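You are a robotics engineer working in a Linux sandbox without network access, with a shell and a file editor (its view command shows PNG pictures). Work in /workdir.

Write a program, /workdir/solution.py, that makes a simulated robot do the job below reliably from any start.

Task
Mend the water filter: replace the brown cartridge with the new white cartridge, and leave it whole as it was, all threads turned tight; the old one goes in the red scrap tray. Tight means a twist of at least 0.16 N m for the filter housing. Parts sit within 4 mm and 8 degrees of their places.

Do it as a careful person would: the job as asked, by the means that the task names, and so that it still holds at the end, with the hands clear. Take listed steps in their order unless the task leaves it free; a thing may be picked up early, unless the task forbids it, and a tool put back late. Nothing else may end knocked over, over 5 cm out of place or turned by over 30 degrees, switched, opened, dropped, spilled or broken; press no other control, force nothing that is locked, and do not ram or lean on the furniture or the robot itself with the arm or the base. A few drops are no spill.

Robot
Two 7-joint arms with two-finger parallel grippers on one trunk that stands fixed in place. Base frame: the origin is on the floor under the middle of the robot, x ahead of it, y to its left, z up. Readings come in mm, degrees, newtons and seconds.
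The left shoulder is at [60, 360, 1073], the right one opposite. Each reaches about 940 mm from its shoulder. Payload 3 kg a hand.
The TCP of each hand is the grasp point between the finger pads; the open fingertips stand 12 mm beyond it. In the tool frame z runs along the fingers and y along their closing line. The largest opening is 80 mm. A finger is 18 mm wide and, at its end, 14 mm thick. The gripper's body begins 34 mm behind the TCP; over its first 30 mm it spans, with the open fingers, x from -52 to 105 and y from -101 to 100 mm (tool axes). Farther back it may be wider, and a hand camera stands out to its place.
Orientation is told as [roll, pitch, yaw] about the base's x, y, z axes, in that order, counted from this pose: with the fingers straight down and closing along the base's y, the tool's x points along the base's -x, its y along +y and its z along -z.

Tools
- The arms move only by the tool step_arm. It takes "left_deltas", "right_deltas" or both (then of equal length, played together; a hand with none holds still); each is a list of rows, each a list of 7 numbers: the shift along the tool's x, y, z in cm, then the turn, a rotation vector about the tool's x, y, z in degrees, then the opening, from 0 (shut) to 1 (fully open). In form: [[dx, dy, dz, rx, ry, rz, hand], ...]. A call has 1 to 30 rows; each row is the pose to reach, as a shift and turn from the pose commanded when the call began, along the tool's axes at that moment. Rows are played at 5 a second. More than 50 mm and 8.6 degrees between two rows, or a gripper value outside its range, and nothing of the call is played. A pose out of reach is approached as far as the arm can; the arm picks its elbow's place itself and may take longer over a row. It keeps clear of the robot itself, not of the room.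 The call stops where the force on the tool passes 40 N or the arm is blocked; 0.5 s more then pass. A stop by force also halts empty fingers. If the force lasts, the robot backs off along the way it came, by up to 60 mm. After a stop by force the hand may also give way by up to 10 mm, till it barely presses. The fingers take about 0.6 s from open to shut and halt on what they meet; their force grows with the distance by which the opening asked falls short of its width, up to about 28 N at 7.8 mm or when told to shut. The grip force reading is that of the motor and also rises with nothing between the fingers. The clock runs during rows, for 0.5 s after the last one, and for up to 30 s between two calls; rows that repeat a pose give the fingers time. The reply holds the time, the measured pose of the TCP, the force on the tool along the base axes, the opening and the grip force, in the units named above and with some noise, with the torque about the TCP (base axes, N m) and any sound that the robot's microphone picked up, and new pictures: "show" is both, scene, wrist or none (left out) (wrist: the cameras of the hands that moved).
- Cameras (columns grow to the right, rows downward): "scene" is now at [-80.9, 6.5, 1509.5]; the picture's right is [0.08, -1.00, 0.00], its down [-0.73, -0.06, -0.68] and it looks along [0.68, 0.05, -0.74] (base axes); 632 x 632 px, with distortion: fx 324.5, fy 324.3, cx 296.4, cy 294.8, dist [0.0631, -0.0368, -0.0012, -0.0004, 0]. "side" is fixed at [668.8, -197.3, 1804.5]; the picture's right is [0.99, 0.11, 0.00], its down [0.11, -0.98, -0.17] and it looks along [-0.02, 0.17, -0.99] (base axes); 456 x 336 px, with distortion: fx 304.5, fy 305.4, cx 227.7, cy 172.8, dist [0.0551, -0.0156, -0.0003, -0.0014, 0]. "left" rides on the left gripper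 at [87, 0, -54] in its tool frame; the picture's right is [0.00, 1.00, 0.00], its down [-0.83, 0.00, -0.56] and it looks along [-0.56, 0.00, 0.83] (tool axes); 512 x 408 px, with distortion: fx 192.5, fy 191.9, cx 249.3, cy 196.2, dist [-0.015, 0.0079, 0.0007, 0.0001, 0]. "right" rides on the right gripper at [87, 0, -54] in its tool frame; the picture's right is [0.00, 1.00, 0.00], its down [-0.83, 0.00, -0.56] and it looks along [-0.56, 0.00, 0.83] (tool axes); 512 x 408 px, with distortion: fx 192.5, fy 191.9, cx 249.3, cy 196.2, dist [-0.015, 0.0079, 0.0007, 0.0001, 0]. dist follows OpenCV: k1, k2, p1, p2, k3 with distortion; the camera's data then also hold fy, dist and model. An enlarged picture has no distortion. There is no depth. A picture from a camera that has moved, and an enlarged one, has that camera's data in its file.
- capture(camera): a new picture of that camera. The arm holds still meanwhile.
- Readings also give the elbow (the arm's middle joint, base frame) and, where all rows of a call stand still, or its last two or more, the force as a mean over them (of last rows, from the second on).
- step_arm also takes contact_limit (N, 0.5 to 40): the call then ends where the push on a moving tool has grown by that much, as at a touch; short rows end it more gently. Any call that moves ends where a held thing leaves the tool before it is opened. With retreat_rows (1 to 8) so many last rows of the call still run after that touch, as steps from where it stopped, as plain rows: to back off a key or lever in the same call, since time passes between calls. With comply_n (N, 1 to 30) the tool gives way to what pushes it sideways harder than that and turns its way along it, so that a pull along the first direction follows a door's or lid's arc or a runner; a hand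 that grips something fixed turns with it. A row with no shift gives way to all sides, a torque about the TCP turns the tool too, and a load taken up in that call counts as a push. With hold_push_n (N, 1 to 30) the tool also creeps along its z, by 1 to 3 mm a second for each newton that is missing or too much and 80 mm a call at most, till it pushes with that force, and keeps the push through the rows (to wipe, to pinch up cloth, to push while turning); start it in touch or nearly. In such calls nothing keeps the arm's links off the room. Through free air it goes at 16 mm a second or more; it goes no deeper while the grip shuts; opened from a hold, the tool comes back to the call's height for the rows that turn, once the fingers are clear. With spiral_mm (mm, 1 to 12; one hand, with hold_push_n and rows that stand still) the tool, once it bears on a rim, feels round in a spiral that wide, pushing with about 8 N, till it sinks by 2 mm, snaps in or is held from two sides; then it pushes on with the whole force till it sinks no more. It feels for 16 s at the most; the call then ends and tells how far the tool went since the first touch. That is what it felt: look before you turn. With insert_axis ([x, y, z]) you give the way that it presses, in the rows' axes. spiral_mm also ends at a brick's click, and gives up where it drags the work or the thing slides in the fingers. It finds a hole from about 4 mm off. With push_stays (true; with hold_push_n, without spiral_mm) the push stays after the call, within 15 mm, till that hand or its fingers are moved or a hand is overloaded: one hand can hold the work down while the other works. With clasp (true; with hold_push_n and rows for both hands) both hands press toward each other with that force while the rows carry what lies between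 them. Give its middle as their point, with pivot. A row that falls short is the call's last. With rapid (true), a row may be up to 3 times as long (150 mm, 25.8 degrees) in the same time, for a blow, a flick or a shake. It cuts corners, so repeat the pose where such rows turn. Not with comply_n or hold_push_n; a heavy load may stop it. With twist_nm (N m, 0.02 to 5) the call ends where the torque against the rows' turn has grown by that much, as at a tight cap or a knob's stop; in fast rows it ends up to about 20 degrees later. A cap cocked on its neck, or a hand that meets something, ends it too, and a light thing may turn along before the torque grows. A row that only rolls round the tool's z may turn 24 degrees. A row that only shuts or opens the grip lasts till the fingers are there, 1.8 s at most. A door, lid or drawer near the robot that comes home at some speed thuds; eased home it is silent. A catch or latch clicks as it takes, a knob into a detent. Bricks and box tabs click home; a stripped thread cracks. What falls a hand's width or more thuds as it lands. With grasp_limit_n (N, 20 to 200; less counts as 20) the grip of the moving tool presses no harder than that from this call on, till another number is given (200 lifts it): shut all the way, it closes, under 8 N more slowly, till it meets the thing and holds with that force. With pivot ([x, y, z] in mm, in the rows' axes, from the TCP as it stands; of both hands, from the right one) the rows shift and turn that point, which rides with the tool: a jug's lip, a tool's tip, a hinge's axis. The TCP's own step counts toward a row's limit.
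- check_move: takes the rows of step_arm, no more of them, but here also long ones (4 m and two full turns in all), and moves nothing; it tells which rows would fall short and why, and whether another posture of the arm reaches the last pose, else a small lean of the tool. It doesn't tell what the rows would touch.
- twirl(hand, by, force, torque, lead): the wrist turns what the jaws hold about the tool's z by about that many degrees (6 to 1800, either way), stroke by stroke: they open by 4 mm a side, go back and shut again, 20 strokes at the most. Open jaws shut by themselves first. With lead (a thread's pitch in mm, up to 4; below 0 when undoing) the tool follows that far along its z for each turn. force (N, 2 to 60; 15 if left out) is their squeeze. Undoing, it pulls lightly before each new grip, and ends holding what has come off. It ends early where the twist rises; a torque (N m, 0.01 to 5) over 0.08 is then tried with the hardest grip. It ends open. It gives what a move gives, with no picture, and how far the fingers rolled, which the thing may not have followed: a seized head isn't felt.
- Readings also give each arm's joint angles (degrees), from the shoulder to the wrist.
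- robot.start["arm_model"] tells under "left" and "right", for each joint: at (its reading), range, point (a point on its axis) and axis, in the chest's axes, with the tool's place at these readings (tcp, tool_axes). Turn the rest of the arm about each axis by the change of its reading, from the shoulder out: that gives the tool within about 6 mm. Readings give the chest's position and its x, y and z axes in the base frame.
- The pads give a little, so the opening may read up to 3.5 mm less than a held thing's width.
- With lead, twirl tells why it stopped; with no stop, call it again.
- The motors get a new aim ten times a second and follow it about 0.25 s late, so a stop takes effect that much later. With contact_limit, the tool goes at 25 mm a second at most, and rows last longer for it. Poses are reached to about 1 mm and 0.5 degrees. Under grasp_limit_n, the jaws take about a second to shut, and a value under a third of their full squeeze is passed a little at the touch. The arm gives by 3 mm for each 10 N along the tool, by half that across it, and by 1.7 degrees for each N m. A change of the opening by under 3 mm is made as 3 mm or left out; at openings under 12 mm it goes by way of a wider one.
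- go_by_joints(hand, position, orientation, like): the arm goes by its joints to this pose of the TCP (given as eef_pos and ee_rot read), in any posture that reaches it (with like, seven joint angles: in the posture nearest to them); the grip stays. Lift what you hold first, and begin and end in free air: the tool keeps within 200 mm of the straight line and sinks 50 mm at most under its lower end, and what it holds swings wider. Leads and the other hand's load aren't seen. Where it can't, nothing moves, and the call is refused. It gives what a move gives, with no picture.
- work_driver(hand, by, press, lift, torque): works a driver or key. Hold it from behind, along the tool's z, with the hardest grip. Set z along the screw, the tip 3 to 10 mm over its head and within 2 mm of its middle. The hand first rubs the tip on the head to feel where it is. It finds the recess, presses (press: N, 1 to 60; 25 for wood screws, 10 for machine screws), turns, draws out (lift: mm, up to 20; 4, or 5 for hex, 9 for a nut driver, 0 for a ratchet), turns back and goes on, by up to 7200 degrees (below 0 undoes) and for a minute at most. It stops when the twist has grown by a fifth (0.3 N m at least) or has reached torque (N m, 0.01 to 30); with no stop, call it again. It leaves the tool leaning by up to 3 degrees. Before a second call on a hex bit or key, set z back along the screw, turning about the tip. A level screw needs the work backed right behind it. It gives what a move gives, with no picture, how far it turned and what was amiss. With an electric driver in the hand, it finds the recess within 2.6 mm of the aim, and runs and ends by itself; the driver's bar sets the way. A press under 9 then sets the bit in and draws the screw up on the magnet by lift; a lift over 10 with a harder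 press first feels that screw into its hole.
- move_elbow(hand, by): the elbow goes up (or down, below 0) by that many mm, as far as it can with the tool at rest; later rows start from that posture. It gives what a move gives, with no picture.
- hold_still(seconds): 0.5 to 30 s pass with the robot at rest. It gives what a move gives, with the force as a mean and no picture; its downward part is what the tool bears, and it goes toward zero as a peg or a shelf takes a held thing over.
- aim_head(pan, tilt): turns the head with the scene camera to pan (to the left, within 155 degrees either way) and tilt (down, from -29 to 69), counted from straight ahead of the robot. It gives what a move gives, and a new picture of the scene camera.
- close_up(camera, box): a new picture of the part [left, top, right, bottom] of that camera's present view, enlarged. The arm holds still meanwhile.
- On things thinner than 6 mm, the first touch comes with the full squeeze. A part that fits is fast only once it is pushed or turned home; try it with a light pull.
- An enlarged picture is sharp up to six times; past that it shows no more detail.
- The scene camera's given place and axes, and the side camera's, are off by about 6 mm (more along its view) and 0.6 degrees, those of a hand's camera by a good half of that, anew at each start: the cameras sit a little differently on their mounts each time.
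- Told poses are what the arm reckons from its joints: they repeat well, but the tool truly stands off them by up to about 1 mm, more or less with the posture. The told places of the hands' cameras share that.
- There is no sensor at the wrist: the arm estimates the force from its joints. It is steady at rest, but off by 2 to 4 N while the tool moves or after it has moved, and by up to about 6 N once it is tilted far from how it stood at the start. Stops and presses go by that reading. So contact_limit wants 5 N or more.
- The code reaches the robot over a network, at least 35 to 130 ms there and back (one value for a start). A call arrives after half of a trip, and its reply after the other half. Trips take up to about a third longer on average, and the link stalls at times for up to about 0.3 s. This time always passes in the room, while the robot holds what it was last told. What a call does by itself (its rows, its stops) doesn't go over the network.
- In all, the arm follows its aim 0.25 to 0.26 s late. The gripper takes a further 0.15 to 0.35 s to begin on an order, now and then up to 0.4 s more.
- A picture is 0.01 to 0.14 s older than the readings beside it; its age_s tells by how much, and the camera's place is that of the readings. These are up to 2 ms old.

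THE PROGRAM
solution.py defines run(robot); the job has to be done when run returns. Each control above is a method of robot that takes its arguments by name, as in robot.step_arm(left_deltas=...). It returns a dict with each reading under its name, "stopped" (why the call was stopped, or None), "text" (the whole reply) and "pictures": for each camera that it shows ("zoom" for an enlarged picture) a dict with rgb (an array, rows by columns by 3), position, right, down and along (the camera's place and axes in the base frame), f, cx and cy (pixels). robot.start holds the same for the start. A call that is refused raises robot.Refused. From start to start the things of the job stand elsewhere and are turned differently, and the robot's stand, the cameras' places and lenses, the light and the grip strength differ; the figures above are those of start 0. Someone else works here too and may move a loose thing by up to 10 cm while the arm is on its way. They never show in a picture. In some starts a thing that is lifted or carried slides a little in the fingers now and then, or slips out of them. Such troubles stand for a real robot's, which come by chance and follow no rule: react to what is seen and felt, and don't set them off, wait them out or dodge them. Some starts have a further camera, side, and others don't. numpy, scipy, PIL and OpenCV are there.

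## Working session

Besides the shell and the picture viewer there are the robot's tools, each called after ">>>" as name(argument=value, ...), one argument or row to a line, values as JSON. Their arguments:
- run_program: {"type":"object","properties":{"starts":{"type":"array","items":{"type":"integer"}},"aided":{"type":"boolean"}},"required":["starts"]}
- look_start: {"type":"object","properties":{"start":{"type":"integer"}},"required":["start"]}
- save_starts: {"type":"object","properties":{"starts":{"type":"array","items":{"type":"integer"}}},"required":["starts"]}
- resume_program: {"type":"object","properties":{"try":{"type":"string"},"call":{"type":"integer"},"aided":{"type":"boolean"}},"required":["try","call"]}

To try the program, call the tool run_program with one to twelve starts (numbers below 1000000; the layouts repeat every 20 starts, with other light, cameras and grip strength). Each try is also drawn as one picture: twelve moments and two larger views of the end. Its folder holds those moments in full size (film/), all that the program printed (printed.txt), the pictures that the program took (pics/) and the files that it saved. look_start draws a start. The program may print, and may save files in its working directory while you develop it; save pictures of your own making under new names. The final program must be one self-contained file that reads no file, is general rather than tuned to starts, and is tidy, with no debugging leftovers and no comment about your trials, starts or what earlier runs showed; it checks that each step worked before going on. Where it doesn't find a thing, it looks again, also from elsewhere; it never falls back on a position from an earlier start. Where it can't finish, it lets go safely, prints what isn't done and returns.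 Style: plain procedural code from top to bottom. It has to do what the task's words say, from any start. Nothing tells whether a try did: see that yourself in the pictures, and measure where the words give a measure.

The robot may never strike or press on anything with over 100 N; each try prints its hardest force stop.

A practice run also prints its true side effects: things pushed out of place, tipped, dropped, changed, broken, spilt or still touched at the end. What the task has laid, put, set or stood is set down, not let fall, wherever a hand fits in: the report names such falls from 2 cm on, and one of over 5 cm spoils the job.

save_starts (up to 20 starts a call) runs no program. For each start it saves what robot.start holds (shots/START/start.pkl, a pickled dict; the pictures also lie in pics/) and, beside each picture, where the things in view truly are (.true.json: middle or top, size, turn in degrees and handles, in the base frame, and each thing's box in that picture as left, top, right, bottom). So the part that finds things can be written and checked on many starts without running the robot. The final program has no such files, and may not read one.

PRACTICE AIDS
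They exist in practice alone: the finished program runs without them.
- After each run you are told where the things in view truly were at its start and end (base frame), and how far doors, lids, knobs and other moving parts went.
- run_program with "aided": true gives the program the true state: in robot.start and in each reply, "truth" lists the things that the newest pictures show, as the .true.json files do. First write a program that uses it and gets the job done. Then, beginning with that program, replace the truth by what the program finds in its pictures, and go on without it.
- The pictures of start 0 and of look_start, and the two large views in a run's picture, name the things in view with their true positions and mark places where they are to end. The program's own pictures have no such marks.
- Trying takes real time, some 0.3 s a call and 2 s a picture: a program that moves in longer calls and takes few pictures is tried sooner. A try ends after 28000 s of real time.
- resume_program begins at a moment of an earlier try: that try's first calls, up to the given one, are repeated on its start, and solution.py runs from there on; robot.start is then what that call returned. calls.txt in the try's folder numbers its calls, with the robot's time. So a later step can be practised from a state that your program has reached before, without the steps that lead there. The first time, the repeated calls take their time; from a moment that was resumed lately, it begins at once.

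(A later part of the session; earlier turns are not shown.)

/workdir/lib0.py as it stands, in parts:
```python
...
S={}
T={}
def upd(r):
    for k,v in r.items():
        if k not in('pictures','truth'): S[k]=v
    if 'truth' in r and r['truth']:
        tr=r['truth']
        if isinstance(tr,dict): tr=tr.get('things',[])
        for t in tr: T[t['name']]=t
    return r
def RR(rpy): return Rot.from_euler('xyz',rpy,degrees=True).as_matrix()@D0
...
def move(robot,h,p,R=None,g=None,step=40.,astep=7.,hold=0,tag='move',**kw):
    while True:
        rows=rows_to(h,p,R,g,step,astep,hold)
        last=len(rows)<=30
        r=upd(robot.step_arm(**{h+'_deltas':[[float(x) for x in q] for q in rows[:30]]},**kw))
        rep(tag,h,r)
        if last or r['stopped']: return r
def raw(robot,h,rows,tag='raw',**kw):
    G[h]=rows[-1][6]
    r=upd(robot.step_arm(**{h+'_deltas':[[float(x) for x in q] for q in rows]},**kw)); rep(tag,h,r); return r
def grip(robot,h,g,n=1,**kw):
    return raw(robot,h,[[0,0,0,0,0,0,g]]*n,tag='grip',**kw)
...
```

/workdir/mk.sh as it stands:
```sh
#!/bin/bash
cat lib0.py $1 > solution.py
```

>>> run_program(
  starts=[1,2,3,4,5,6],
  aided=true,
)

```text
start 1: the program ran to its end; ended at 213 s after 75 calls; force stops 0; side effects: none; picture: runs/009_start1/film.png
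truly, at the start (base frame, mm): water filter base middle [734.0, -31.0, 815.0], turned -98.0 degrees; white cartridge middle [754.0, 229.0, 811.0], turned -80.0 degrees; cartridge stopper middle [732.0, 15.0, 899.0], turned -98.0 degrees; filter housing middle [732.0, 15.0, 852.0], turned -98.0 degrees; brown cartridge middle [732.0, 15.0, 838.0], turned -98.0 degrees; filter scrap top [724.0, -345.0, 754.0], turned -106.0 degrees; red scrap tray middle [724.0, -345.0, 767.0], turned -106.0 degrees; water filter leaflet middle [949.0, -281.0, 883.0], turned -91.0 degrees; teal tray middle [754.0, 229.0, 756.0], turned -80.0 degrees
truly, at the end (base frame, mm): water filter base middle [743.0, -31.0, 815.0], turned -87.0 degrees; white cartridge middle [755.0, 224.0, 811.0], turned -84.0 degrees; cartridge stopper middle [755.0, 224.0, 872.0], turned -95.0 degrees; filter housing middle [663.0, 353.0, 820.0], turned 113.0 degrees; brown cartridge middle [723.0, -345.0, 811.0], turned -88.0 degrees; filter scrap top [724.0, -345.0, 754.0], turned -106.0 degrees; teal tray middle [754.0, 229.0, 756.0], turned -80.0 degrees; water filter leaflet middle [949.0, -281.0, 883.0], turned -91.0 degrees; red scrap tray middle [724.0, -345.0, 767.0], turned -106.0 degrees
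## above housing t 5.0 gap 80.1 
## above housing t 14.6 gap 80.1 
    twirl 143.9 [730.9, 11.9, 919.1] ['stopped: it has come off its thread and is still held']
## off t 143.9 gap 55.3  MOVED water filter base [734. -31. 815.]->[743. -31. 815.] tilt 0 HELD rel [-1.4  0.3 53.1] tilt 0
## lifted t 146.2 gap 54.9  HELD rel [-1.6  0.2 61.5] tilt 1
park (np.float64(24.58606702537413), array([662., 355.]))
## over park t 149.4 gap 54.9  HELD rel [-1.4 -0.2 61.5] tilt 0
## low park t 151.6 gap 54.9  HELD rel [-0.9 -0.5 61.6] tilt 1
    move 153.7 [661.6, 354.1, 881.7] ['stopped in row 6 (left hand): the force on the tool changed by as much as was asked; the commanded p']
## parked t 156.6 gap 80.1  MOVED filter housing [663. 353. 829.]->[663. 353. 820.] tilt 0
## above stopper t 159.2 gap 39.9 
## stopper gripped t 162.3 gap 16.8  HELD rel [ 0.5  0.  13.3] tilt 0
## stopper lifted t 164.1 gap 16.8  HELD rel [ 0.6 -0.9 13.9] tilt 0
## stopper over white t 166.0 gap 16.8  HELD rel [-0.1  0.8 13.6] tilt 0
## stopper near white t 168.2 gap 16.8  HELD rel [ 0.3 -0.1 13.8] tilt 0
    move 171.4 [754.7, 229.0, 886.3] ['stopped in row 11 (left hand): the force on the tool changed by as much as was asked; the commanded ']
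## stopper in t 174.5 gap 80.1  MOVED cartridge stopper [754. 229. 899.]->[754. 229. 872.] tilt 0
## above brown t 181.6 gap 80.1 
## brown gripped t 185.8 gap 40.9  HELD rel [-0.  -0.1 41.1] tilt 0
## brown lifted t 188.2 gap 40.9  HELD rel [ 0.1 -0.4 41.2] tilt 0
## brown over red t 190.7 gap 40.9  HELD rel [-0.1 -1.2 41.8] tilt 0
## brown low t 193.5 gap 40.9  HELD rel [-0.1 -0.4 41.8] tilt 0
    move 196.1 [724.4, -345.5, 852.9] ['stopped in row 9 (right hand): the force on the tool changed by as much as was asked; the commanded ']
## brown in t 202.0 gap 79.8  MOVED brown cartridge [ 724. -345.  827.]->[ 723. -345.  811.] tilt 0
## above white t 203.5 gap 80.1 
## white gripped t 208.7 gap 41.6  HELD rel [ 0.4  0.3 47.2] tilt 0
    move 210.2 [753.4, 229.1, 927.8] ['stopped in row 4 (left hand): the held thing left the tool; the commanded pose is now the measured o']
## white lifted t 210.2 gap 31.8  HELD rel [ -1.4  -5.1 116.8] tilt 0 MOVED cartridge stopper [754. 228. 873.]->[755. 224. 872.] tilt 0
## white over base t 212.2 gap 0.0  HELD rel [-23.4 210.4 119.5] tilt 0

start 2: the program ran to its end; ended at 299 s after 100 calls; force stops 0; side effects: none; picture: runs/009_start2/film.png
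truly, at the start (base frame, mm): water filter base middle [676.0, -76.0, 815.0], turned -156.0 degrees; white cartridge middle [696.0, 169.0, 811.0], turned -78.0 degrees; cartridge stopper middle [713.0, -50.0, 899.0], turned -156.0 degrees; filter housing middle [713.0, -50.0, 852.0], turned -156.0 degrees; brown cartridge middle [713.0, -50.0, 838.0], turned -156.0 degrees; filter scrap top [671.0, -323.0, 754.0], turned -66.0 degrees; teal tray middle [696.0, 169.0, 756.0], turned -78.0 degrees; red scrap tray middle [671.0, -323.0, 767.0], turned -66.0 degrees
truly, at the end (base frame, mm): water filter base middle [673.0, -72.0, 815.0], turned -162.0 degrees; white cartridge middle [713.0, -51.0, 838.0], turned -83.0 degrees; cartridge stopper middle [713.0, -51.0, 899.0], turned -162.0 degrees; filter housing middle [713.0, -50.0, 852.0], turned 19.0 degrees; brown cartridge middle [671.0, -323.0, 811.0], turned -156.0 degrees; filter scrap top [672.0, -323.0, 754.0], turned -66.0 degrees; teal tray middle [696.0, 169.0, 756.0], turned -78.0 degrees; water filter leaflet middle [963.0, -244.0, 883.0], turned -94.0 degrees; red scrap tray middle [672.0, -323.0, 767.0], turned -66.0 degrees
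# stopper over white t 146.8 gap 17.0  HELD rel [-1.1 -0.3 13.3] tilt 1
## stopper near white t 148.9 gap 17.0  HELD rel [-1.  -0.7 13.9] tilt 1
    move 152.0 [696.4, 168.7, 887.0] ['stopped in row 11 (left hand): the force on the tool changed by as much as was asked; the commanded ']
## stopper in t 155.0 gap 79.7  MOVED cartridge stopper [697. 169. 898.]->[696. 169. 872.] tilt 0
## above brown t 161.5 gap 80.0 
## brown gripped t 166.4 gap 41.5  HELD rel [ 0.   0.5 40.9] tilt 0
## brown lifted t 168.7 gap 41.5  HELD rel [ 0.8  0.1 41.3] tilt 0
## brown over red t 170.8 gap 41.5  HELD rel [ 0.4 -0.8 41.2] tilt 0
## brown low t 173.7 gap 41.5  HELD rel [-0.2 -0.2 40.6] tilt 0
    move 176.0 [671.7, -322.5, 852.9] ['stopped in row 8 (right hand): the force on the tool changed by as much as was asked; the commanded ']
## brown in t 182.0 gap 80.0  MOVED brown cartridge [ 671. -323.  827.]->[ 671. -323.  811.] tilt 0
## above white t 183.3 gap 79.7 
## white gripped t 187.9 gap 41.9  HELD rel [-0.4 -1.4 48.3] tilt 0
## white lifted t 189.5 gap 41.9  HELD rel [-0.1 -0.9 48.6] tilt 1 MOVED cartridge stopper [696. 169. 873.]->[696. 169. 942.] tilt 1
## white over base t 191.4 gap 41.9  HELD rel [-0.2 -0.8 49.2] tilt 0 MOVED cartridge stopper [696. 169. 942.]->[713. -51. 941.] tilt 0
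    move 195.7 [713.3, -49.9, 887.3] ['stopped in row 17 (left hand): the force on the tool changed by as much as was asked; the commanded ']
## white in t 198.7 gap 79.9  MOVED white cartridge [713. -51. 880.]->[713. -51. 838.] tilt 0 MOVED cartridge stopper [713. -51. 941.]->[713. -51. 899.] tilt 0
## above housing t 201.4 gap 79.9 
## housing gripped t 206.0 gap 55.0  HELD rel [-0.4 -0.6 51.1] tilt 0
## housing lifted t 208.5 gap 55.0  HELD rel [-0.3 -1.2 51.8] tilt 1
## housing over t 213.5 gap 55.0  HELD rel [-0.1 -1.4 51.6] tilt 0
## housing low t 219.2 gap 55.0  HELD rel [ 0.2 -0.5 51.4] tilt 0
    move 222.6 [713.3, -49.9, 912.4] ['stopped in row 13 (left hand): the force on the tool changed by as much as was asked; the commanded ']
## housing on t 222.6 gap 55.0  HELD rel [ 0.4  0.2 51.4] tilt 0
    twirl 297.6 [712.9, -49.4, 902.0] ['stopped: the twist at the wrist rose to the torque asked for']
['fingers rolled: 1066.0', 'strokes: 8', 'stopped: the twist at the wrist rose to the torque asked for']
## end t 299.0 gap 80.0  MOVED water filter base [676. -76. 815.]->[673. -72. 815.] tilt 0 MOVED filter housing [713. -50. 861.]->[713. -50. 852.] tilt 0
wall 426.3218388557434

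start 3: the program ran to its end; ended at 287 s after 100 calls; force stops 0; side effects: none; picture: runs/009_start3/film.png
truly, at the start (base frame, mm): water filter base middle [735.0, 8.0, 815.0], turned -93.0 degrees; white cartridge middle [714.0, 278.0, 811.0], turned -103.0 degrees; cartridge stopper middle [729.0, 52.0, 899.0], turned -93.0 degrees; filter housing middle [729.0, 52.0, 852.0], turned -93.0 degrees; brown cartridge middle [729.0, 52.0, 838.0], turned -93.0 degrees; filter scrap top [708.0, -236.0, 754.0], turned -71.0 degrees; teal tray middle [714.0, 278.0, 756.0], turned -103.0 degrees
truly, at the end (base frame, mm): water filter base middle [730.0, 8.0, 815.0], turned -99.0 degrees; white cartridge middle [728.0, 53.0, 838.0], turned -109.0 degrees; cartridge stopper middle [729.0, 52.0, 899.0], turned -101.0 degrees; filter housing middle [729.0, 53.0, 852.0], turned -94.0 degrees; brown cartridge middle [708.0, -236.0, 811.0], turned -93.0 degrees; filter scrap top [708.0, -236.0, 754.0], turned -71.0 degrees; teal tray middle [714.0, 278.0, 756.0], turned -103.0 degrees; water filter leaflet middle [959.0, -188.0, 883.0], turned -83.0 degrees; red scrap tray middle [708.0, -236.0, 767.0], turned -71.0 degrees
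lt 0
## stopper over white t 133.8 gap 17.0  HELD rel [-0.1  0.7 13. ] tilt 0
## stopper near white t 135.9 gap 17.0  HELD rel [ 0.3 -0.7 14.1] tilt 1
    move 139.1 [713.8, 277.5, 886.3] ['stopped in row 11 (left hand): the force on the tool changed by as much as was asked; the commanded ']
## stopper in t 142.0 gap 80.0  MOVED cartridge stopper [714. 278. 898.]->[714. 278. 872.] tilt 0
## above brown t 148.3 gap 80.0 
## brown gripped t 152.1 gap 41.0  HELD rel [-0.3  0.2 40.5] tilt 0
## brown lifted t 154.4 gap 41.0  HELD rel [-0. -0. 41.] tilt 0
## brown over red t 156.8 gap 41.0  HELD rel [-0.6 -0.7 40.3] tilt 0
## brown low t 159.7 gap 41.0  HELD rel [-0.5  0.1 41.2] tilt 0
    move 162.2 [708.2, -235.8, 852.4] ['stopped in row 8 (right hand): the force on the tool changed by as much as was asked; the commanded ']
## brown in t 168.4 gap 80.0  MOVED brown cartridge [ 708. -236.  827.]->[ 708. -236.  811.] tilt 0
## above white t 170.5 gap 80.0 
## white gripped t 176.0 gap 42.0  HELD rel [-0.5 -1.  47.2] tilt 0
## white lifted t 177.6 gap 42.0  HELD rel [-0.7 -0.8 47.4] tilt 1 MOVED cartridge stopper [714. 279. 873.]->[715. 279. 944.] tilt 1
## white over base t 179.5 gap 42.0  HELD rel [-0.1 -0.7 48.2] tilt 1 MOVED cartridge stopper [715. 279. 944.]->[729.  53. 943.] tilt 1
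    move 183.9 [728.7, 52.2, 886.4] ['stopped in row 17 (left hand): the force on the tool changed by as much as was asked; the commanded ']
## white in t 187.0 gap 80.0  MOVED white cartridge [729.  52. 882.]->[729.  52. 838.] tilt 0 MOVED cartridge stopper [729.  53. 943.]->[729.  52. 899.] tilt 0
## above housing t 189.5 gap 80.0 
## housing gripped t 194.2 gap 55.2  HELD rel [ 0.4 -0.6 51. ] tilt 0
## housing lifted t 196.5 gap 55.2  HELD rel [ 0.2 -0.5 51.2] tilt 0
## housing over t 199.9 gap 55.2  HELD rel [ 0.8 -0.  51.5] tilt 0
## housing low t 205.6 gap 55.2  HELD rel [ 0.  -0.  51.3] tilt 0
    move 209.0 [729.4, 52.6, 912.2] ['stopped in row 13 (left hand): the force on the tool changed by as much as was asked; the commanded ']
## housing on t 209.0 gap 55.2  HELD rel [ 0.8  0.3 51.2] tilt 0
    twirl 284.9 [728.8, 53.4, 903.2] ['stopped: the twist at the wrist rose to the torque asked for']
['fingers rolled: 1082.0', 'strokes: 8', 'stopped: the twist at the wrist rose to the torque asked for']
## end t 286.4 gap 80.0  MOVED water filter base [735.   8. 815.]->[730.   8. 815.] tilt 0 MOVED filter housing [729.  53. 861.]->[729.  53. 852.] tilt 0
wall 389.2056477069855

start 4: the program did not end by itself; ended at 20821 s after 21120 calls; force stops 0; side effects: filter housing is still touched; picture: runs/009_start4/film.png
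truly, at the start (base frame, mm): water filter base middle [545.0, -48.0, 815.0], turned -76.0 degrees; white cartridge middle [578.0, 259.0, 811.0], turned -63.0 degrees; cartridge stopper middle [526.0, -7.0, 899.0], turned -76.0 degrees; filter housing middle [526.0, -7.0, 852.0], turned -76.0 degrees; brown cartridge middle [526.0, -7.0, 838.0], turned -76.0 degrees; filter scrap top [561.0, -287.0, 754.0], turned -82.0 degrees; red scrap tray middle [561.0, -287.0, 767.0], turned -82.0 degrees; water filter leaflet middle [812.0, -187.0, 883.0], turned -86.0 degrees; teal tray middle [578.0, 259.0, 756.0], turned -63.0 degrees
truly, at the end (base frame, mm): water filter base middle [490.0, -23.0, 815.0], turned -160.0 degrees; white cartridge middle [578.0, 259.0, 811.0], turned -63.0 degrees; cartridge stopper middle [690.0, -21.0, 764.0], turned 66.0 degrees; filter housing middle [612.0, 42.0, 945.0], turned 38.0 degrees; brown cartridge middle [529.0, 0.0, 838.0], turned -159.0 degrees; filter scrap top [561.0, -287.0, 754.0], turned -82.0 degrees; teal tray middle [578.0, 259.0, 756.0], turned -63.0 degrees; water filter leaflet middle [812.0, -187.0, 883.0], turned -86.0 degrees; red scrap tray middle [561.0, -287.0, 767.0], turned -82.0 degrees
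## above housing t 4.1 gap 80.0 
## above housing t 13.2 gap 80.0 
## off t 222.7 gap 70.0  MOVED water filter base [545. -48. 815.]->[490. -23. 815.] tilt 0 MOVED cartridge stopper [526.  -7. 899.]->[528.  -1. 899.] tilt 0 HELD rel [ 0.3  1.6 55.5] tilt 0 MOVED brown cartridge [526.  -7. 838.]->[529.  -1. 838.] tilt 0
## lifted t 224.8 gap 55.5  HELD rel [-0.5  1.1 66.9] tilt 1
park (np.float64(30.34274759112199), array([676.,  33.]))
## over park t 228.0 gap 55.5  MOVED cartridge stopper [528.  -1. 899.]->[685.  -8. 765.] tilt 117 HELD rel [ 1.3  0.8 66.7] tilt 1
## low park t 228.9 gap 55.5  MOVED cartridge stopper [685.  -8. 765.]->[690. -21. 764.] tilt 116 HELD rel [ 1.   0.5 66.4] tilt 1

start 5: the program ran to its end; ended at 284 s after 100 calls; force stops 0; side effects: none; picture: runs/009_start5/film.png
truly, at the start (base frame, mm): water filter base middle [669.0, 41.0, 815.0], turned -107.0 degrees; white cartridge middle [683.0, 320.0, 811.0], turned -104.0 degrees; cartridge stopper middle [674.0, 86.0, 899.0], turned -107.0 degrees; filter housing middle [674.0, 86.0, 852.0], turned -107.0 degrees; brown cartridge middle [674.0, 86.0, 838.0], turned -107.0 degrees; filter scrap top [680.0, -213.0, 754.0], turned -99.0 degrees; teal tray middle [683.0, 320.0, 756.0], turned -104.0 degrees; red scrap tray middle [680.0, -213.0, 767.0], turned -99.0 degrees
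truly, at the end (base frame, mm): water filter base middle [665.0, 41.0, 815.0], turned -114.0 degrees; white cartridge middle [675.0, 86.0, 838.0], turned -111.0 degrees; cartridge stopper middle [676.0, 86.0, 899.0], turned -113.0 degrees; filter housing middle [675.0, 86.0, 852.0], turned -112.0 degrees; brown cartridge middle [680.0, -213.0, 811.0], turned -107.0 degrees; filter scrap top [680.0, -213.0, 754.0], turned -99.0 degrees; teal tray middle [683.0, 320.0, 756.0], turned -104.0 degrees; water filter leaflet middle [903.0, -161.0, 883.0], turned -95.0 degrees; red scrap tray middle [680.0, -213.0, 767.0], turned -99.0 degrees

## stopper over white t 134.3 gap 17.0  HELD rel [ 0.5  0.2 13.6] tilt 1
## stopper near white t 136.4 gap 17.0  HELD rel [ 0.4 -1.1 13.6] tilt 1
    move 139.4 [682.8, 320.1, 886.5] ['stopped in row 11 (left hand): the force on the tool changed by as much as was asked; the commanded ']
## stopper in t 142.4 gap 79.9  MOVED cartridge stopper [683. 319. 898.]->[683. 320. 872.] tilt 0
## above brown t 149.4 gap 79.9 
## brown gripped t 152.9 gap 42.2  HELD rel [ 0.6  0.4 40.3] tilt 0
## brown lifted t 155.2 gap 42.2  HELD rel [ 0.   0.3 40.5] tilt 0
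## brown over red t 157.5 gap 42.2  HELD rel [-0.2 -0.5 40.3] tilt 0
## brown low t 160.2 gap 42.2  HELD rel [-0.6  0.1 41.4] tilt 0
    move 162.5 [680.3, -213.0, 852.5] ['stopped in row 8 (right hand): the force on the tool changed by as much as was asked; the commanded ']
## brown in t 167.9 gap 79.9  MOVED brown cartridge [ 680. -213.  826.]->[ 680. -213.  811.] tilt 0
## above white t 169.9 gap 79.9 
## white gripped t 175.6 gap 42.2  HELD rel [ 0.5 -0.5 48.5] tilt 0
## white lifted t 177.1 gap 42.2  HELD rel [ 0.4  0.4 49. ] tilt 0 MOVED cartridge stopper [683. 319. 873.]->[682. 319. 941.] tilt 0
## white over base t 179.0 gap 42.2  HELD rel [ 0.4 -0.3 48.8] tilt 1 MOVED cartridge stopper [682. 319. 941.]->[674.  85. 942.] tilt 1
    move 183.2 [674.7, 85.8, 887.6] ['stopped in row 17 (left hand): the force on the tool changed by as much as was asked; the commanded ']
## white in t 186.0 gap 79.9  MOVED white cartridge [674.  86. 881.]->[674.  86. 838.] tilt 0 MOVED cartridge stopper [674.  85. 942.]->[674.  86. 899.] tilt 0
## above housing t 187.7 gap 79.9 
## housing gripped t 192.6 gap 55.9  HELD rel [ 0.3 -1.1 50.9] tilt 0
## housing lifted t 194.8 gap 55.9  HELD rel [ 1.  -0.3 51.1] tilt 1
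## housing over t 197.5 gap 55.9  HELD rel [ 0.1 -0.2 51.5] tilt 0
## housing low t 203.3 gap 55.9  HELD rel [ 0.6 -0.6 51.7] tilt 1
    move 206.7 [673.9, 86.7, 912.4] ['stopped in row 12 (left hand): the force on the tool changed by as much as was asked; the commanded ']
## housing on t 206.7 gap 55.5  HELD rel [-0.1 -0.8 51.4] tilt 0
    twirl 282.0 [675.4, 86.6, 902.9] ['stopped: the twist at the wrist rose to the torque asked for']
['fingers rolled: 1066.0', 'strokes: 8', 'stopped: the twist at the wrist rose to the torque asked for']
## end t 283.4 gap 79.9  MOVED water filter base [669.  41. 815.]->[665.  41. 815.] tilt 0 MOVED filter housing [674.  86. 861.]->[675.  86. 852.] tilt 0
wall 387.78590965270996

start 6: the program ran to its end; ended at 334 s after 101 calls; force stops 0; side effects: none; picture: runs/009_start6/film.png
truly, at the start (base frame, mm): water filter base middle [578.0, 17.0, 815.0], turned -73.0 degrees; white cartridge middle [613.0, 339.0, 811.0], turned -105.0 degrees; cartridge stopper middle [557.0, 57.0, 899.0], turned -73.0 degrees; filter housing middle [557.0, 57.0, 852.0], turned -73.0 degrees; brown cartridge middle [557.0, 57.0, 838.0], turned -73.0 degrees; filter scrap top [607.0, -232.0, 754.0], turned -77.0 degrees; red scrap tray middle [607.0, -232.0, 767.0], turned -77.0 degrees; water filter leaflet middle [822.0, -159.0, 883.0], turned -87.0 degrees
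truly, at the end (base frame, mm): water filter base middle [522.0, 87.0, 815.0], turned 121.0 degrees; white cartridge middle [552.0, 52.0, 838.0], turned -118.0 degrees; cartridge stopper middle [552.0, 53.0, 899.0], turned 121.0 degrees; filter housing middle [553.0, 53.0, 852.0], turned 142.0 degrees; brown cartridge middle [609.0, -231.0, 811.0], turned 134.0 degrees; filter scrap top [608.0, -232.0, 754.0], turned -77.0 degrees; water filter leaflet middle [822.0, -159.0, 883.0], turned -87.0 degrees; red scrap tray middle [608.0, -232.0, 767.0], turned -77.0 degrees; teal tray middle [613.0, 339.0, 756.0], turned -105.0 degrees

## stopper over white t 184.8 gap 16.7  HELD rel [-0.6  0.7 15. ] tilt 0
## stopper near white t 187.1 gap 16.7  HELD rel [-0.1  1.1 14.3] tilt 0
    move 190.1 [612.8, 338.9, 887.4] ['stopped in row 11 (left hand): the force on the tool changed by as much as was asked; the commanded ']
## stopper in t 193.1 gap 80.2  MOVED cartridge stopper [613. 340. 898.]->[613. 339. 872.] tilt 0
## above brown t 199.4 gap 80.2 
## brown gripped t 203.9 gap 42.2  HELD rel [-1.   0.4 40.9] tilt 0
## brown lifted t 206.4 gap 42.2  HELD rel [-0.9  0.1 41.2] tilt 0
## brown over red t 208.7 gap 42.2  HELD rel [-1.3  0.  41.9] tilt 0
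## brown low t 211.4 gap 42.2  HELD rel [-0.8  1.  41.3] tilt 0
    move 213.8 [608.4, -231.6, 853.4] ['stopped in row 8 (right hand): the force on the tool changed by as much as was asked; the commanded ']
## brown in t 218.8 gap 80.2  MOVED brown cartridge [ 608. -231.  827.]->[ 609. -231.  811.] tilt 0
## above white t 220.1 gap 80.2 
## white gripped t 224.5 gap 42.2  HELD rel [ 0.4 -0.4 47.9] tilt 0
## white lifted t 226.0 gap 42.2  HELD rel [-0.6 -0.1 48. ] tilt 0 MOVED cartridge stopper [613. 340. 873.]->[612. 340. 943.] tilt 0
## white over base t 228.3 gap 42.2  HELD rel [-0.2  0.  48.1] tilt 1 MOVED cartridge stopper [612. 340. 943.]->[551.  54. 943.] tilt 1
    move 232.7 [551.8, 53.5, 886.9] ['stopped in row 18 (left hand): the force on the tool changed by as much as was asked; the commanded ']
## white in t 235.5 gap 80.2  MOVED white cartridge [552.  53. 882.]->[552.  53. 838.] tilt 0 MOVED cartridge stopper [551.  54. 943.]->[552.  53. 899.] tilt 0
## above housing t 237.2 gap 80.2 
## housing gripped t 241.7 gap 55.1  HELD rel [-0.4  0.9 50.6] tilt 0
## housing lifted t 244.0 gap 55.1  HELD rel [-0.5  0.6 51. ] tilt 0
## housing over t 246.4 gap 55.1  HELD rel [-0.9  0.2 51.2] tilt 0
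## housing low t 252.2 gap 55.1  HELD rel [-0.5  0.9 51.5] tilt 0
    move 255.2 [551.3, 53.4, 912.8] ['stopped in row 11 (left hand): the force on the tool changed by as much as was asked; the commanded ']
## housing on t 255.2 gap 54.7  HELD rel [-0.6  0.9 51.8] tilt 0
    twirl 332.5 [551.4, 52.1, 904.3] ['stopped: the twist at the wrist rose to the torque asked for']
['fingers rolled: 1071.0', 'strokes: 8', 'stopped: the twist at the wrist rose to the torque asked for']
## end t 333.9 gap 80.2  MOVED water filter base [515.  80. 815.]->[522.  87. 815.] tilt 0 MOVED filter housing [552.  54. 861.]->[553.  53. 852.] tilt 0
wall 463.81276535987854
```

```bash
cd /workdir; du -sh runs/*; df -h . | tail -1; head -8 runs/009_start6/printed.txt | cut -c1-260; sed -n 1,30p runs/009_start4/calls.txt | tr '\n' ';'; echo; for s in 2 3 5; do grep -e '## off' -e twirl runs/009_start$s/printed.txt | head -2 | cut -c1-200; done
```

```text
6.0M	runs/002_start0
9.7M	runs/003_start0
6.9M	runs/004_start0
11M	runs/005_start0
15M	runs/006_start0
12M	runs/007_start0
16M	runs/008_start0
13M	runs/009_start1
15M	runs/009_start2
19M	runs/009_start3
7.8M	runs/009_start4
17M	runs/009_start5
16M	runs/009_start6
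/dev/vda        252G  1.6G   80G   2% /
## above housing t 4.3 gap 80.2 
## above housing t 13.6 gap 80.2 
    twirl 163.3 [555.8, 58.4, 918.1] ['stopped: it has come off its thread and is still held']
## off t 163.3 gap 54.7  MOVED water filter base [578.  17. 815.]->[515.  80. 815.] tilt 0 MOVED cartridge stopper [557.  57. 899.]->[552.  54. 899.] tilt 0 HELD rel [ 6.1  0.4 50.1] tilt 1 MOVED brown cartridge [557.  57. 838.]->[552.  53. 838.] tilt 0
## lifted t 165.5 gap 54.7  HELD rel [ 6.2 -0.1 49.9] tilt 1
park (np.float64(30.34274759112199), array([707.,  97.]))
## over park t 168.4 gap 54.7  HELD rel [ 5.9  1.1 50.9] tilt 0
## low park t 170.6 gap 54.7  HELD rel [ 6.3  1.6 49.8] tilt 1
1 1.8 s step_arm;2 1.9 s capture;3 4.1 s step_arm;4 4.1 s capture;5 6.5 s step_arm;6 6.6 s close_up;7 10.8 s step_arm;8 10.9 s close_up;9 13.2 s step_arm;10 13.3 s close_up;11 13.4 s capture;12 14.8 s step_arm;13 78.1 s twirl;14 144.5 s twirl;15 222.7 s twirl;16 222.8 s capture;17 224.8 s step_arm;18 224.9 s capture;19 228.0 s step_arm;20 228.1 s capture;21 228.9 s step_arm;22 229.0 s capture;23 230.0 s step_arm;24 230.9 s step_arm;25 231.9 s step_arm;26 232.9 s step_arm;27 233.9 s step_arm;28 234.8 s step_arm;29 235.8 s step_arm;30 236.8 s step_arm;
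    twirl 124.7 [712.8, -49.9, 920.6] ['stopped: it has come off its thread and is still held']
## off t 124.7 gap 55.0  HELD rel [ 0.4  0.2 54.6] tilt 0
    twirl 111.0 [728.4, 52.4, 918.8] ['stopped: it has come off its thread and is still held']
## off t 111.0 gap 55.2  HELD rel [ 0.2 -0.7 52.8] tilt 1
    twirl 112.9 [674.2, 86.1, 917.7] ['stopped: it has come off its thread and is still held']
## off t 112.9 gap 55.9  HELD rel [-0.2  1.4 50.7] tilt 0
```

View /workdir/runs/009_start6/film.png

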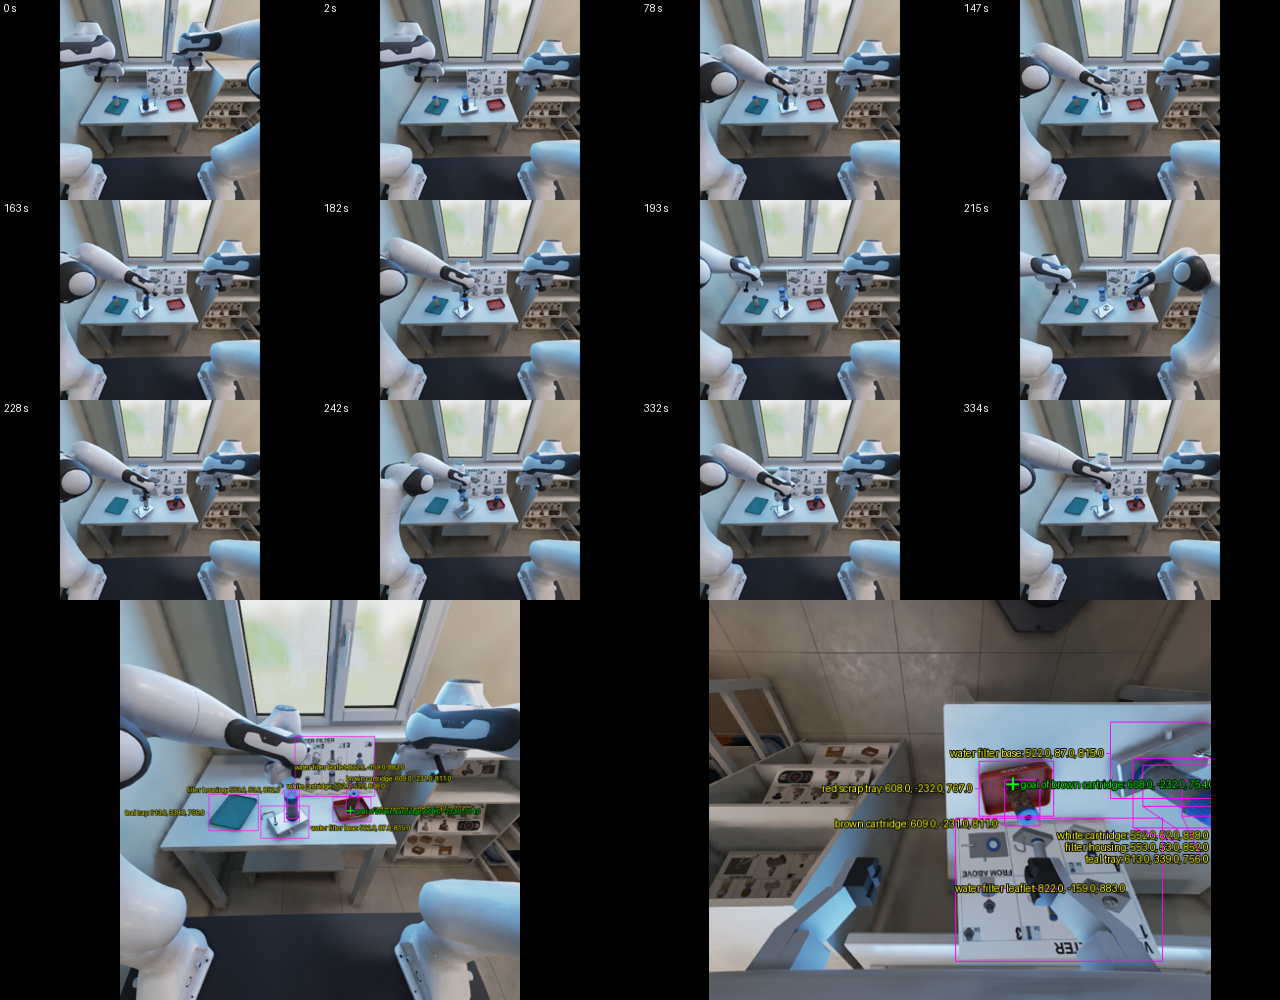

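```bash
cd /workdir; python3 - <<'E'
s=open('lib0.py').read()
s=s.replace("    while True:\n        rows=rows_to","    for _ in range(3):\n        rows=rows_to")
s=s.replace("def upd(r):\n","NC=[0]\ndef upd(r):\n    NC[0]+=1\n    if NC[0]>400: raise RuntimeError('watchdog')\n")
open('lib0.py','w').write(s)
E
cat > e8.py <<'E'
def rep(tag,h,r):
    if r['stopped']: print('   ',tag,r['stopped'][:90])
def st(robot,h,tag,cmd):
    upd(robot.capture(camera='scene'))
    print(tag,'defl %.1f'%(S[h+'_ee_rot'][2]-cmd),'z',S[h+'_eef_pos'][2],'F',S[h+'_contact_force'],'Tz',S[h+'_torque'][2],'hous',T['filter housing']['yaw'],'base',T['water filter base']['yaw'],T['water filter base']['centre'][:2])
def run(robot):
    upd(robot.start); h='left'
    c=T['filter housing']['centre']
    move(robot,h,[c[0],c[1],1000],RR([0,0,-50])); move(robot,h,[c[0],c[1],965],RR([0,0,-50]))
    move(robot,h,[c[0],c[1],903],RR([0,0,-50]),step=20); move(robot,h,[c[0],c[1],903],RR([0,0,-50]),step=20)
    grip(robot,h,0,n=2)
    cmd=S[h+'_ee_rot'][2]
    st(robot,h,'gripped',cmd)
    for k in range(4):
        raw(robot,h,[[0,0,0,0,0,-1*i,0] for i in (1,2)]); cmd+=2
        st(robot,h,'free',cmd)
    for k in range(5):
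        r=raw(robot,h,[[0,0,0,0,0,-1.5*i,0] for i in (0,0,0,1,2,3,4)],hold_push_n=15); cmd+=6
        st(robot,h,'push',cmd)
    print(r['text'].split('\n')[-2:])
    for rows in ([[0,0,-0.02,0,0,-24,0],[0,0,-0.04,0,0,-48,0]],):
        try:
            raw(robot,h,rows); cmd+=48; st(robot,h,'fast',cmd)
        except robot.Refused as e: print('refused',e)
E
./mk.sh e8.py
```

```text
(no output)
```

>>> run_program(
  starts=[4,6,1],
  aided=true,
)

```text
start 4: the program ran to its end; ended at 23 s after 26 calls; force stops 0; side effects: filter housing is still touched; picture: runs/010_start4/film.png
truly, at the start (base frame, mm): water filter base middle [545.0, -48.0, 815.0], turned -76.0 degrees; white cartridge middle [578.0, 259.0, 811.0], turned -63.0 degrees; cartridge stopper middle [526.0, -7.0, 899.0], turned -76.0 degrees; filter housing middle [526.0, -7.0, 852.0], turned -76.0 degrees; brown cartridge middle [526.0, -7.0, 838.0], turned -76.0 degrees; filter scrap top [561.0, -287.0, 754.0], turned -82.0 degrees; red scrap tray middle [561.0, -287.0, 767.0], turned -82.0 degrees; water filter leaflet middle [812.0, -187.0, 883.0], turned -86.0 degrees; teal tray middle [578.0, 259.0, 756.0], turned -63.0 degrees
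truly, at the end (base frame, mm): water filter base middle [545.0, -48.0, 815.0], turned -76.0 degrees; white cartridge middle [578.0, 259.0, 811.0], turned -63.0 degrees; cartridge stopper middle [526.0, -7.0, 899.0], turned -76.0 degrees; filter housing middle [526.0, -7.0, 853.0], turned 10.0 degrees; brown cartridge middle [526.0, -7.0, 838.0], turned -76.0 degrees; filter scrap top [561.0, -287.0, 754.0], turned -82.0 degrees; teal tray middle [578.0, 259.0, 756.0], turned -63.0 degrees; red scrap tray middle [561.0, -287.0, 767.0], turned -82.0 degrees; water filter leaflet middle [812.0, -187.0, 883.0], turned -86.0 degrees
gripped defl 0.0 z 902.7 F [-0.3, 3.7, 1.1] Tz -0.13 hous -76.0 base -76.0 [545.0, -48.0]
free defl -0.7 z 902.7 F [0.0, 4.3, 0.9] Tz -0.35 hous -75.0 base -76.0 [545.0, -48.0]
free defl -0.9 z 902.8 F [-1.0, 3.9, 0.9] Tz -0.31 hous -73.0 base -76.0 [545.0, -48.0]
free defl -0.8 z 902.8 F [-1.3, 3.5, 1.4] Tz -0.25 hous -71.0 base -76.0 [545.0, -48.0]
free defl -0.9 z 902.8 F [-1.4, 3.1, 1.1] Tz -0.23 hous -69.0 base -76.0 [545.0, -48.0]
push defl -0.7 z 902.8 F [-4.6, 8.2, 13.8] Tz -0.28 hous -63.0 base -76.0 [545.0, -48.0]
push defl -0.6 z 902.9 F [-4.9, 6.7, 16.1] Tz -0.24 hous -56.0 base -76.0 [545.0, -48.0]
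push defl -0.5 z 902.9 F [-4.0, 6.6, 13.4] Tz -0.17 hous -50.0 base -76.0 [545.0, -48.0]
push defl -0.4 z 903.0 F [-3.8, 6.2, 12.7] Tz -0.07 hous -44.0 base -76.0 [545.0, -48.0]
push defl -0.3 z 903.0 F [-5.3, 7.5, 15.5] Tz -0.06 hous -38.0 base -76.0 [545.0, -48.0]
['chest axes: [[1.0, 0.0, 0.0004], [0.0, 1.0, -0.0002], [-0.0004, 0.0002, 1.0]]', 'head pan, tilt: [-0.8, 44.8]']
fast defl -0.2 z 903.4 F [-2.2, 6.2, 14.4] Tz -0.03 hous 10.0 base -76.0 [545.0, -48.0]

start 6: the program ran to its end; ended at 24 s after 26 calls; force stops 0; side effects: filter housing is still touched; picture: runs/010_start6/film.png
truly, at the start (base frame, mm): water filter base middle [578.0, 17.0, 815.0], turned -73.0 degrees; white cartridge middle [613.0, 339.0, 811.0], turned -105.0 degrees; cartridge stopper middle [557.0, 57.0, 899.0], turned -73.0 degrees; filter housing middle [557.0, 57.0, 852.0], turned -73.0 degrees; brown cartridge middle [557.0, 57.0, 838.0], turned -73.0 degrees; filter scrap top [607.0, -232.0, 754.0], turned -77.0 degrees; red scrap tray middle [607.0, -232.0, 767.0], turned -77.0 degrees; water filter leaflet middle [822.0, -159.0, 883.0], turned -87.0 degrees
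truly, at the end (base frame, mm): water filter base middle [578.0, 17.0, 815.0], turned -73.0 degrees; white cartridge middle [613.0, 339.0, 811.0], turned -105.0 degrees; cartridge stopper middle [557.0, 57.0, 899.0], turned -73.0 degrees; filter housing middle [557.0, 57.0, 853.0], turned 13.0 degrees; brown cartridge middle [557.0, 57.0, 838.0], turned -73.0 degrees; filter scrap top [607.0, -232.0, 754.0], turned -77.0 degrees; teal tray middle [613.0, 339.0, 756.0], turned -105.0 degrees; red scrap tray middle [607.0, -232.0, 767.0], turned -77.0 degrees; water filter leaflet middle [822.0, -159.0, 883.0], turned -87.0 degrees
gripped defl 0.0 z 902.6 F [-3.2, 1.2, 0.6] Tz 0.0 hous -73.0 base -73.0 [578.0, 17.0]
free defl -0.8 z 902.7 F [-3.1, 1.4, 0.7] Tz -0.24 hous -72.0 base -73.0 [578.0, 17.0]
free defl -0.8 z 902.7 F [-4.0, 1.7, 0.4] Tz -0.31 hous -70.0 base -73.0 [578.0, 17.0]
free defl -0.6 z 902.7 F [-3.5, 0.9, 0.1] Tz -0.14 hous -68.0 base -73.0 [578.0, 17.0]
free defl -0.5 z 902.7 F [-5.2, 0.3, 0.2] Tz -0.11 hous -66.0 base -73.0 [578.0, 17.0]
push defl -0.6 z 902.7 F [-5.8, 3.7, 12.1] Tz 0.0 hous -60.0 base -73.0 [578.0, 17.0]
push defl -0.5 z 902.8 F [-5.7, 4.0, 16.4] Tz -0.11 hous -54.0 base -73.0 [578.0, 17.0]
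push defl -0.4 z 902.8 F [-6.0, 2.8, 15.3] Tz -0.13 hous -48.0 base -73.0 [578.0, 17.0]
push defl -0.3 z 902.8 F [-6.8, 3.1, 15.6] Tz -0.06 hous -42.0 base -73.0 [578.0, 17.0]
push defl -0.1 z 902.9 F [-7.1, 5.8, 14.8] Tz 0.14 hous -35.0 base -73.0 [578.0, 17.0]
['chest axes: [[1.0, 0.0, 0.0005], [0.0, 1.0, -0.0001], [-0.0005, 0.0001, 1.0]]', 'head pan, tilt: [-1.5, 41.3]']
fast defl -0.1 z 903.1 F [-5.9, 2.7, 15.6] Tz 0.18 hous 13.0 base -73.0 [578.0, 17.0]

start 1: the program ran to its end; ended at 25 s after 26 calls; force stops 0; side effects: filter housing is still touched; picture: runs/010_start1/film.png
truly, at the start (base frame, mm): water filter base middle [734.0, -31.0, 815.0], turned -98.0 degrees; white cartridge middle [754.0, 229.0, 811.0], turned -80.0 degrees; cartridge stopper middle [732.0, 15.0, 899.0], turned -98.0 degrees; filter housing middle [732.0, 15.0, 852.0], turned -98.0 degrees; brown cartridge middle [732.0, 15.0, 838.0], turned -98.0 degrees; filter scrap top [724.0, -345.0, 754.0], turned -106.0 degrees; red scrap tray middle [724.0, -345.0, 767.0], turned -106.0 degrees; water filter leaflet middle [949.0, -281.0, 883.0], turned -91.0 degrees; teal tray middle [754.0, 229.0, 756.0], turned -80.0 degrees
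truly, at the end (base frame, mm): water filter base middle [734.0, -31.0, 815.0], turned -98.0 degrees; white cartridge middle [754.0, 229.0, 811.0], turned -80.0 degrees; cartridge stopper middle [732.0, 15.0, 899.0], turned -98.0 degrees; filter housing middle [732.0, 15.0, 853.0], turned -12.0 degrees; brown cartridge middle [732.0, 15.0, 838.0], turned -98.0 degrees; filter scrap top [724.0, -345.0, 754.0], turned -106.0 degrees; teal tray middle [754.0, 229.0, 756.0], turned -80.0 degrees; red scrap tray middle [724.0, -345.0, 767.0], turned -106.0 degrees; water filter leaflet middle [949.0, -281.0, 883.0], turned -91.0 degrees
gripped defl 0.0 z 902.3 F [2.4, 0.8, -0.4] Tz 0.01 hous -98.0 base -98.0 [734.0, -31.0]
free defl -0.6 z 902.3 F [1.4, 2.3, -0.2] Tz -0.29 hous -97.0 base -98.0 [734.0, -31.0]
free defl -0.6 z 902.4 F [0.6, 0.0, -2.0] Tz -0.29 hous -95.0 base -98.0 [734.0, -31.0]
free defl -0.5 z 902.4 F [-0.4, 0.6, -1.1] Tz -0.32 hous -93.0 base -98.0 [734.0, -31.0]
free defl -0.4 z 902.4 F [0.8, 1.0, 0.2] Tz -0.35 hous -90.0 base -98.0 [734.0, -31.0]
push defl -0.5 z 902.4 F [-5.5, 4.4, 14.7] Tz -0.35 hous -84.0 base -98.0 [734.0, -31.0]
push defl -0.2 z 902.4 F [-6.4, 3.5, 13.9] Tz -0.2 hous -78.0 base -98.0 [734.0, -31.0]
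push defl -0.1 z 902.5 F [-4.0, 3.1, 13.6] Tz -0.09 hous -72.0 base -98.0 [734.0, -31.0]
push defl 0.1 z 902.5 F [-6.7, 3.7, 14.9] Tz -0.12 hous -66.0 base -98.0 [734.0, -31.0]
push defl -0.1 z 902.6 F [-6.0, 5.4, 16.1] Tz -0.2 hous -60.0 base -98.0 [734.0, -31.0]
['chest axes: [[1.0, 0.0, 0.0006], [0.0, 1.0, -0.0001], [-0.0006, 0.0001, 1.0]]', 'head pan, tilt: [-5.0, 41.1]']
fast defl -0.1 z 903.0 F [-5.5, 3.9, 17.0] Tz -0.05 hous -12.0 base -98.0 [734.0, -31.0]
```

```bash
cd /workdir
python3 - <<'E'
import glob
from PIL import Image
rows=[]
for s in (2,3,5,6):
    z=sorted(glob.glob(f'runs/009_start{s}/pics/*zoom.png'))
    z=[z[i] for i in (2,3,4,5,6,7,9,10)]
    rows.append([Image.open(f).resize((240,192),Image.LANCZOS) for f in z])
W=Image.new('RGB',(240*8,192*4))
for j,r in enumerate(rows):
    for i,im in enumerate(r): W.paste(im,(240*i,192*j))
W.save('/tmp/m.png')
E
ls runs/009_start2/pics | grep -e zoom | tr '\n' ' '; cat runs/009_start2/pics/006_zoom.json
```

```text
006_zoom.json 006_zoom.png 009_zoom.json 009_zoom.png 011_zoom.json 011_zoom.png 033_zoom.json 033_zoom.png 045_zoom.json 045_zoom.png 055_zoom.json 055_zoom.png 075_zoom.json 075_zoom.png 085_zoom.json 085_zoom.png 093_zoom.json 093_zoom.png 104_zoom.json 104_zoom.png 107_zoom.json 107_zoom.png {"position": [669.8, 25.0, 1018.3], "right": [0.8646, 0.5026, -0.0036], "down": [0.4171, -0.7136, 0.5629], "along": [0.2803, -0.4881, -0.8266], "f": 543.5, "cx": 253.9, "cy": 159.9, "age_s": 0.023}
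```

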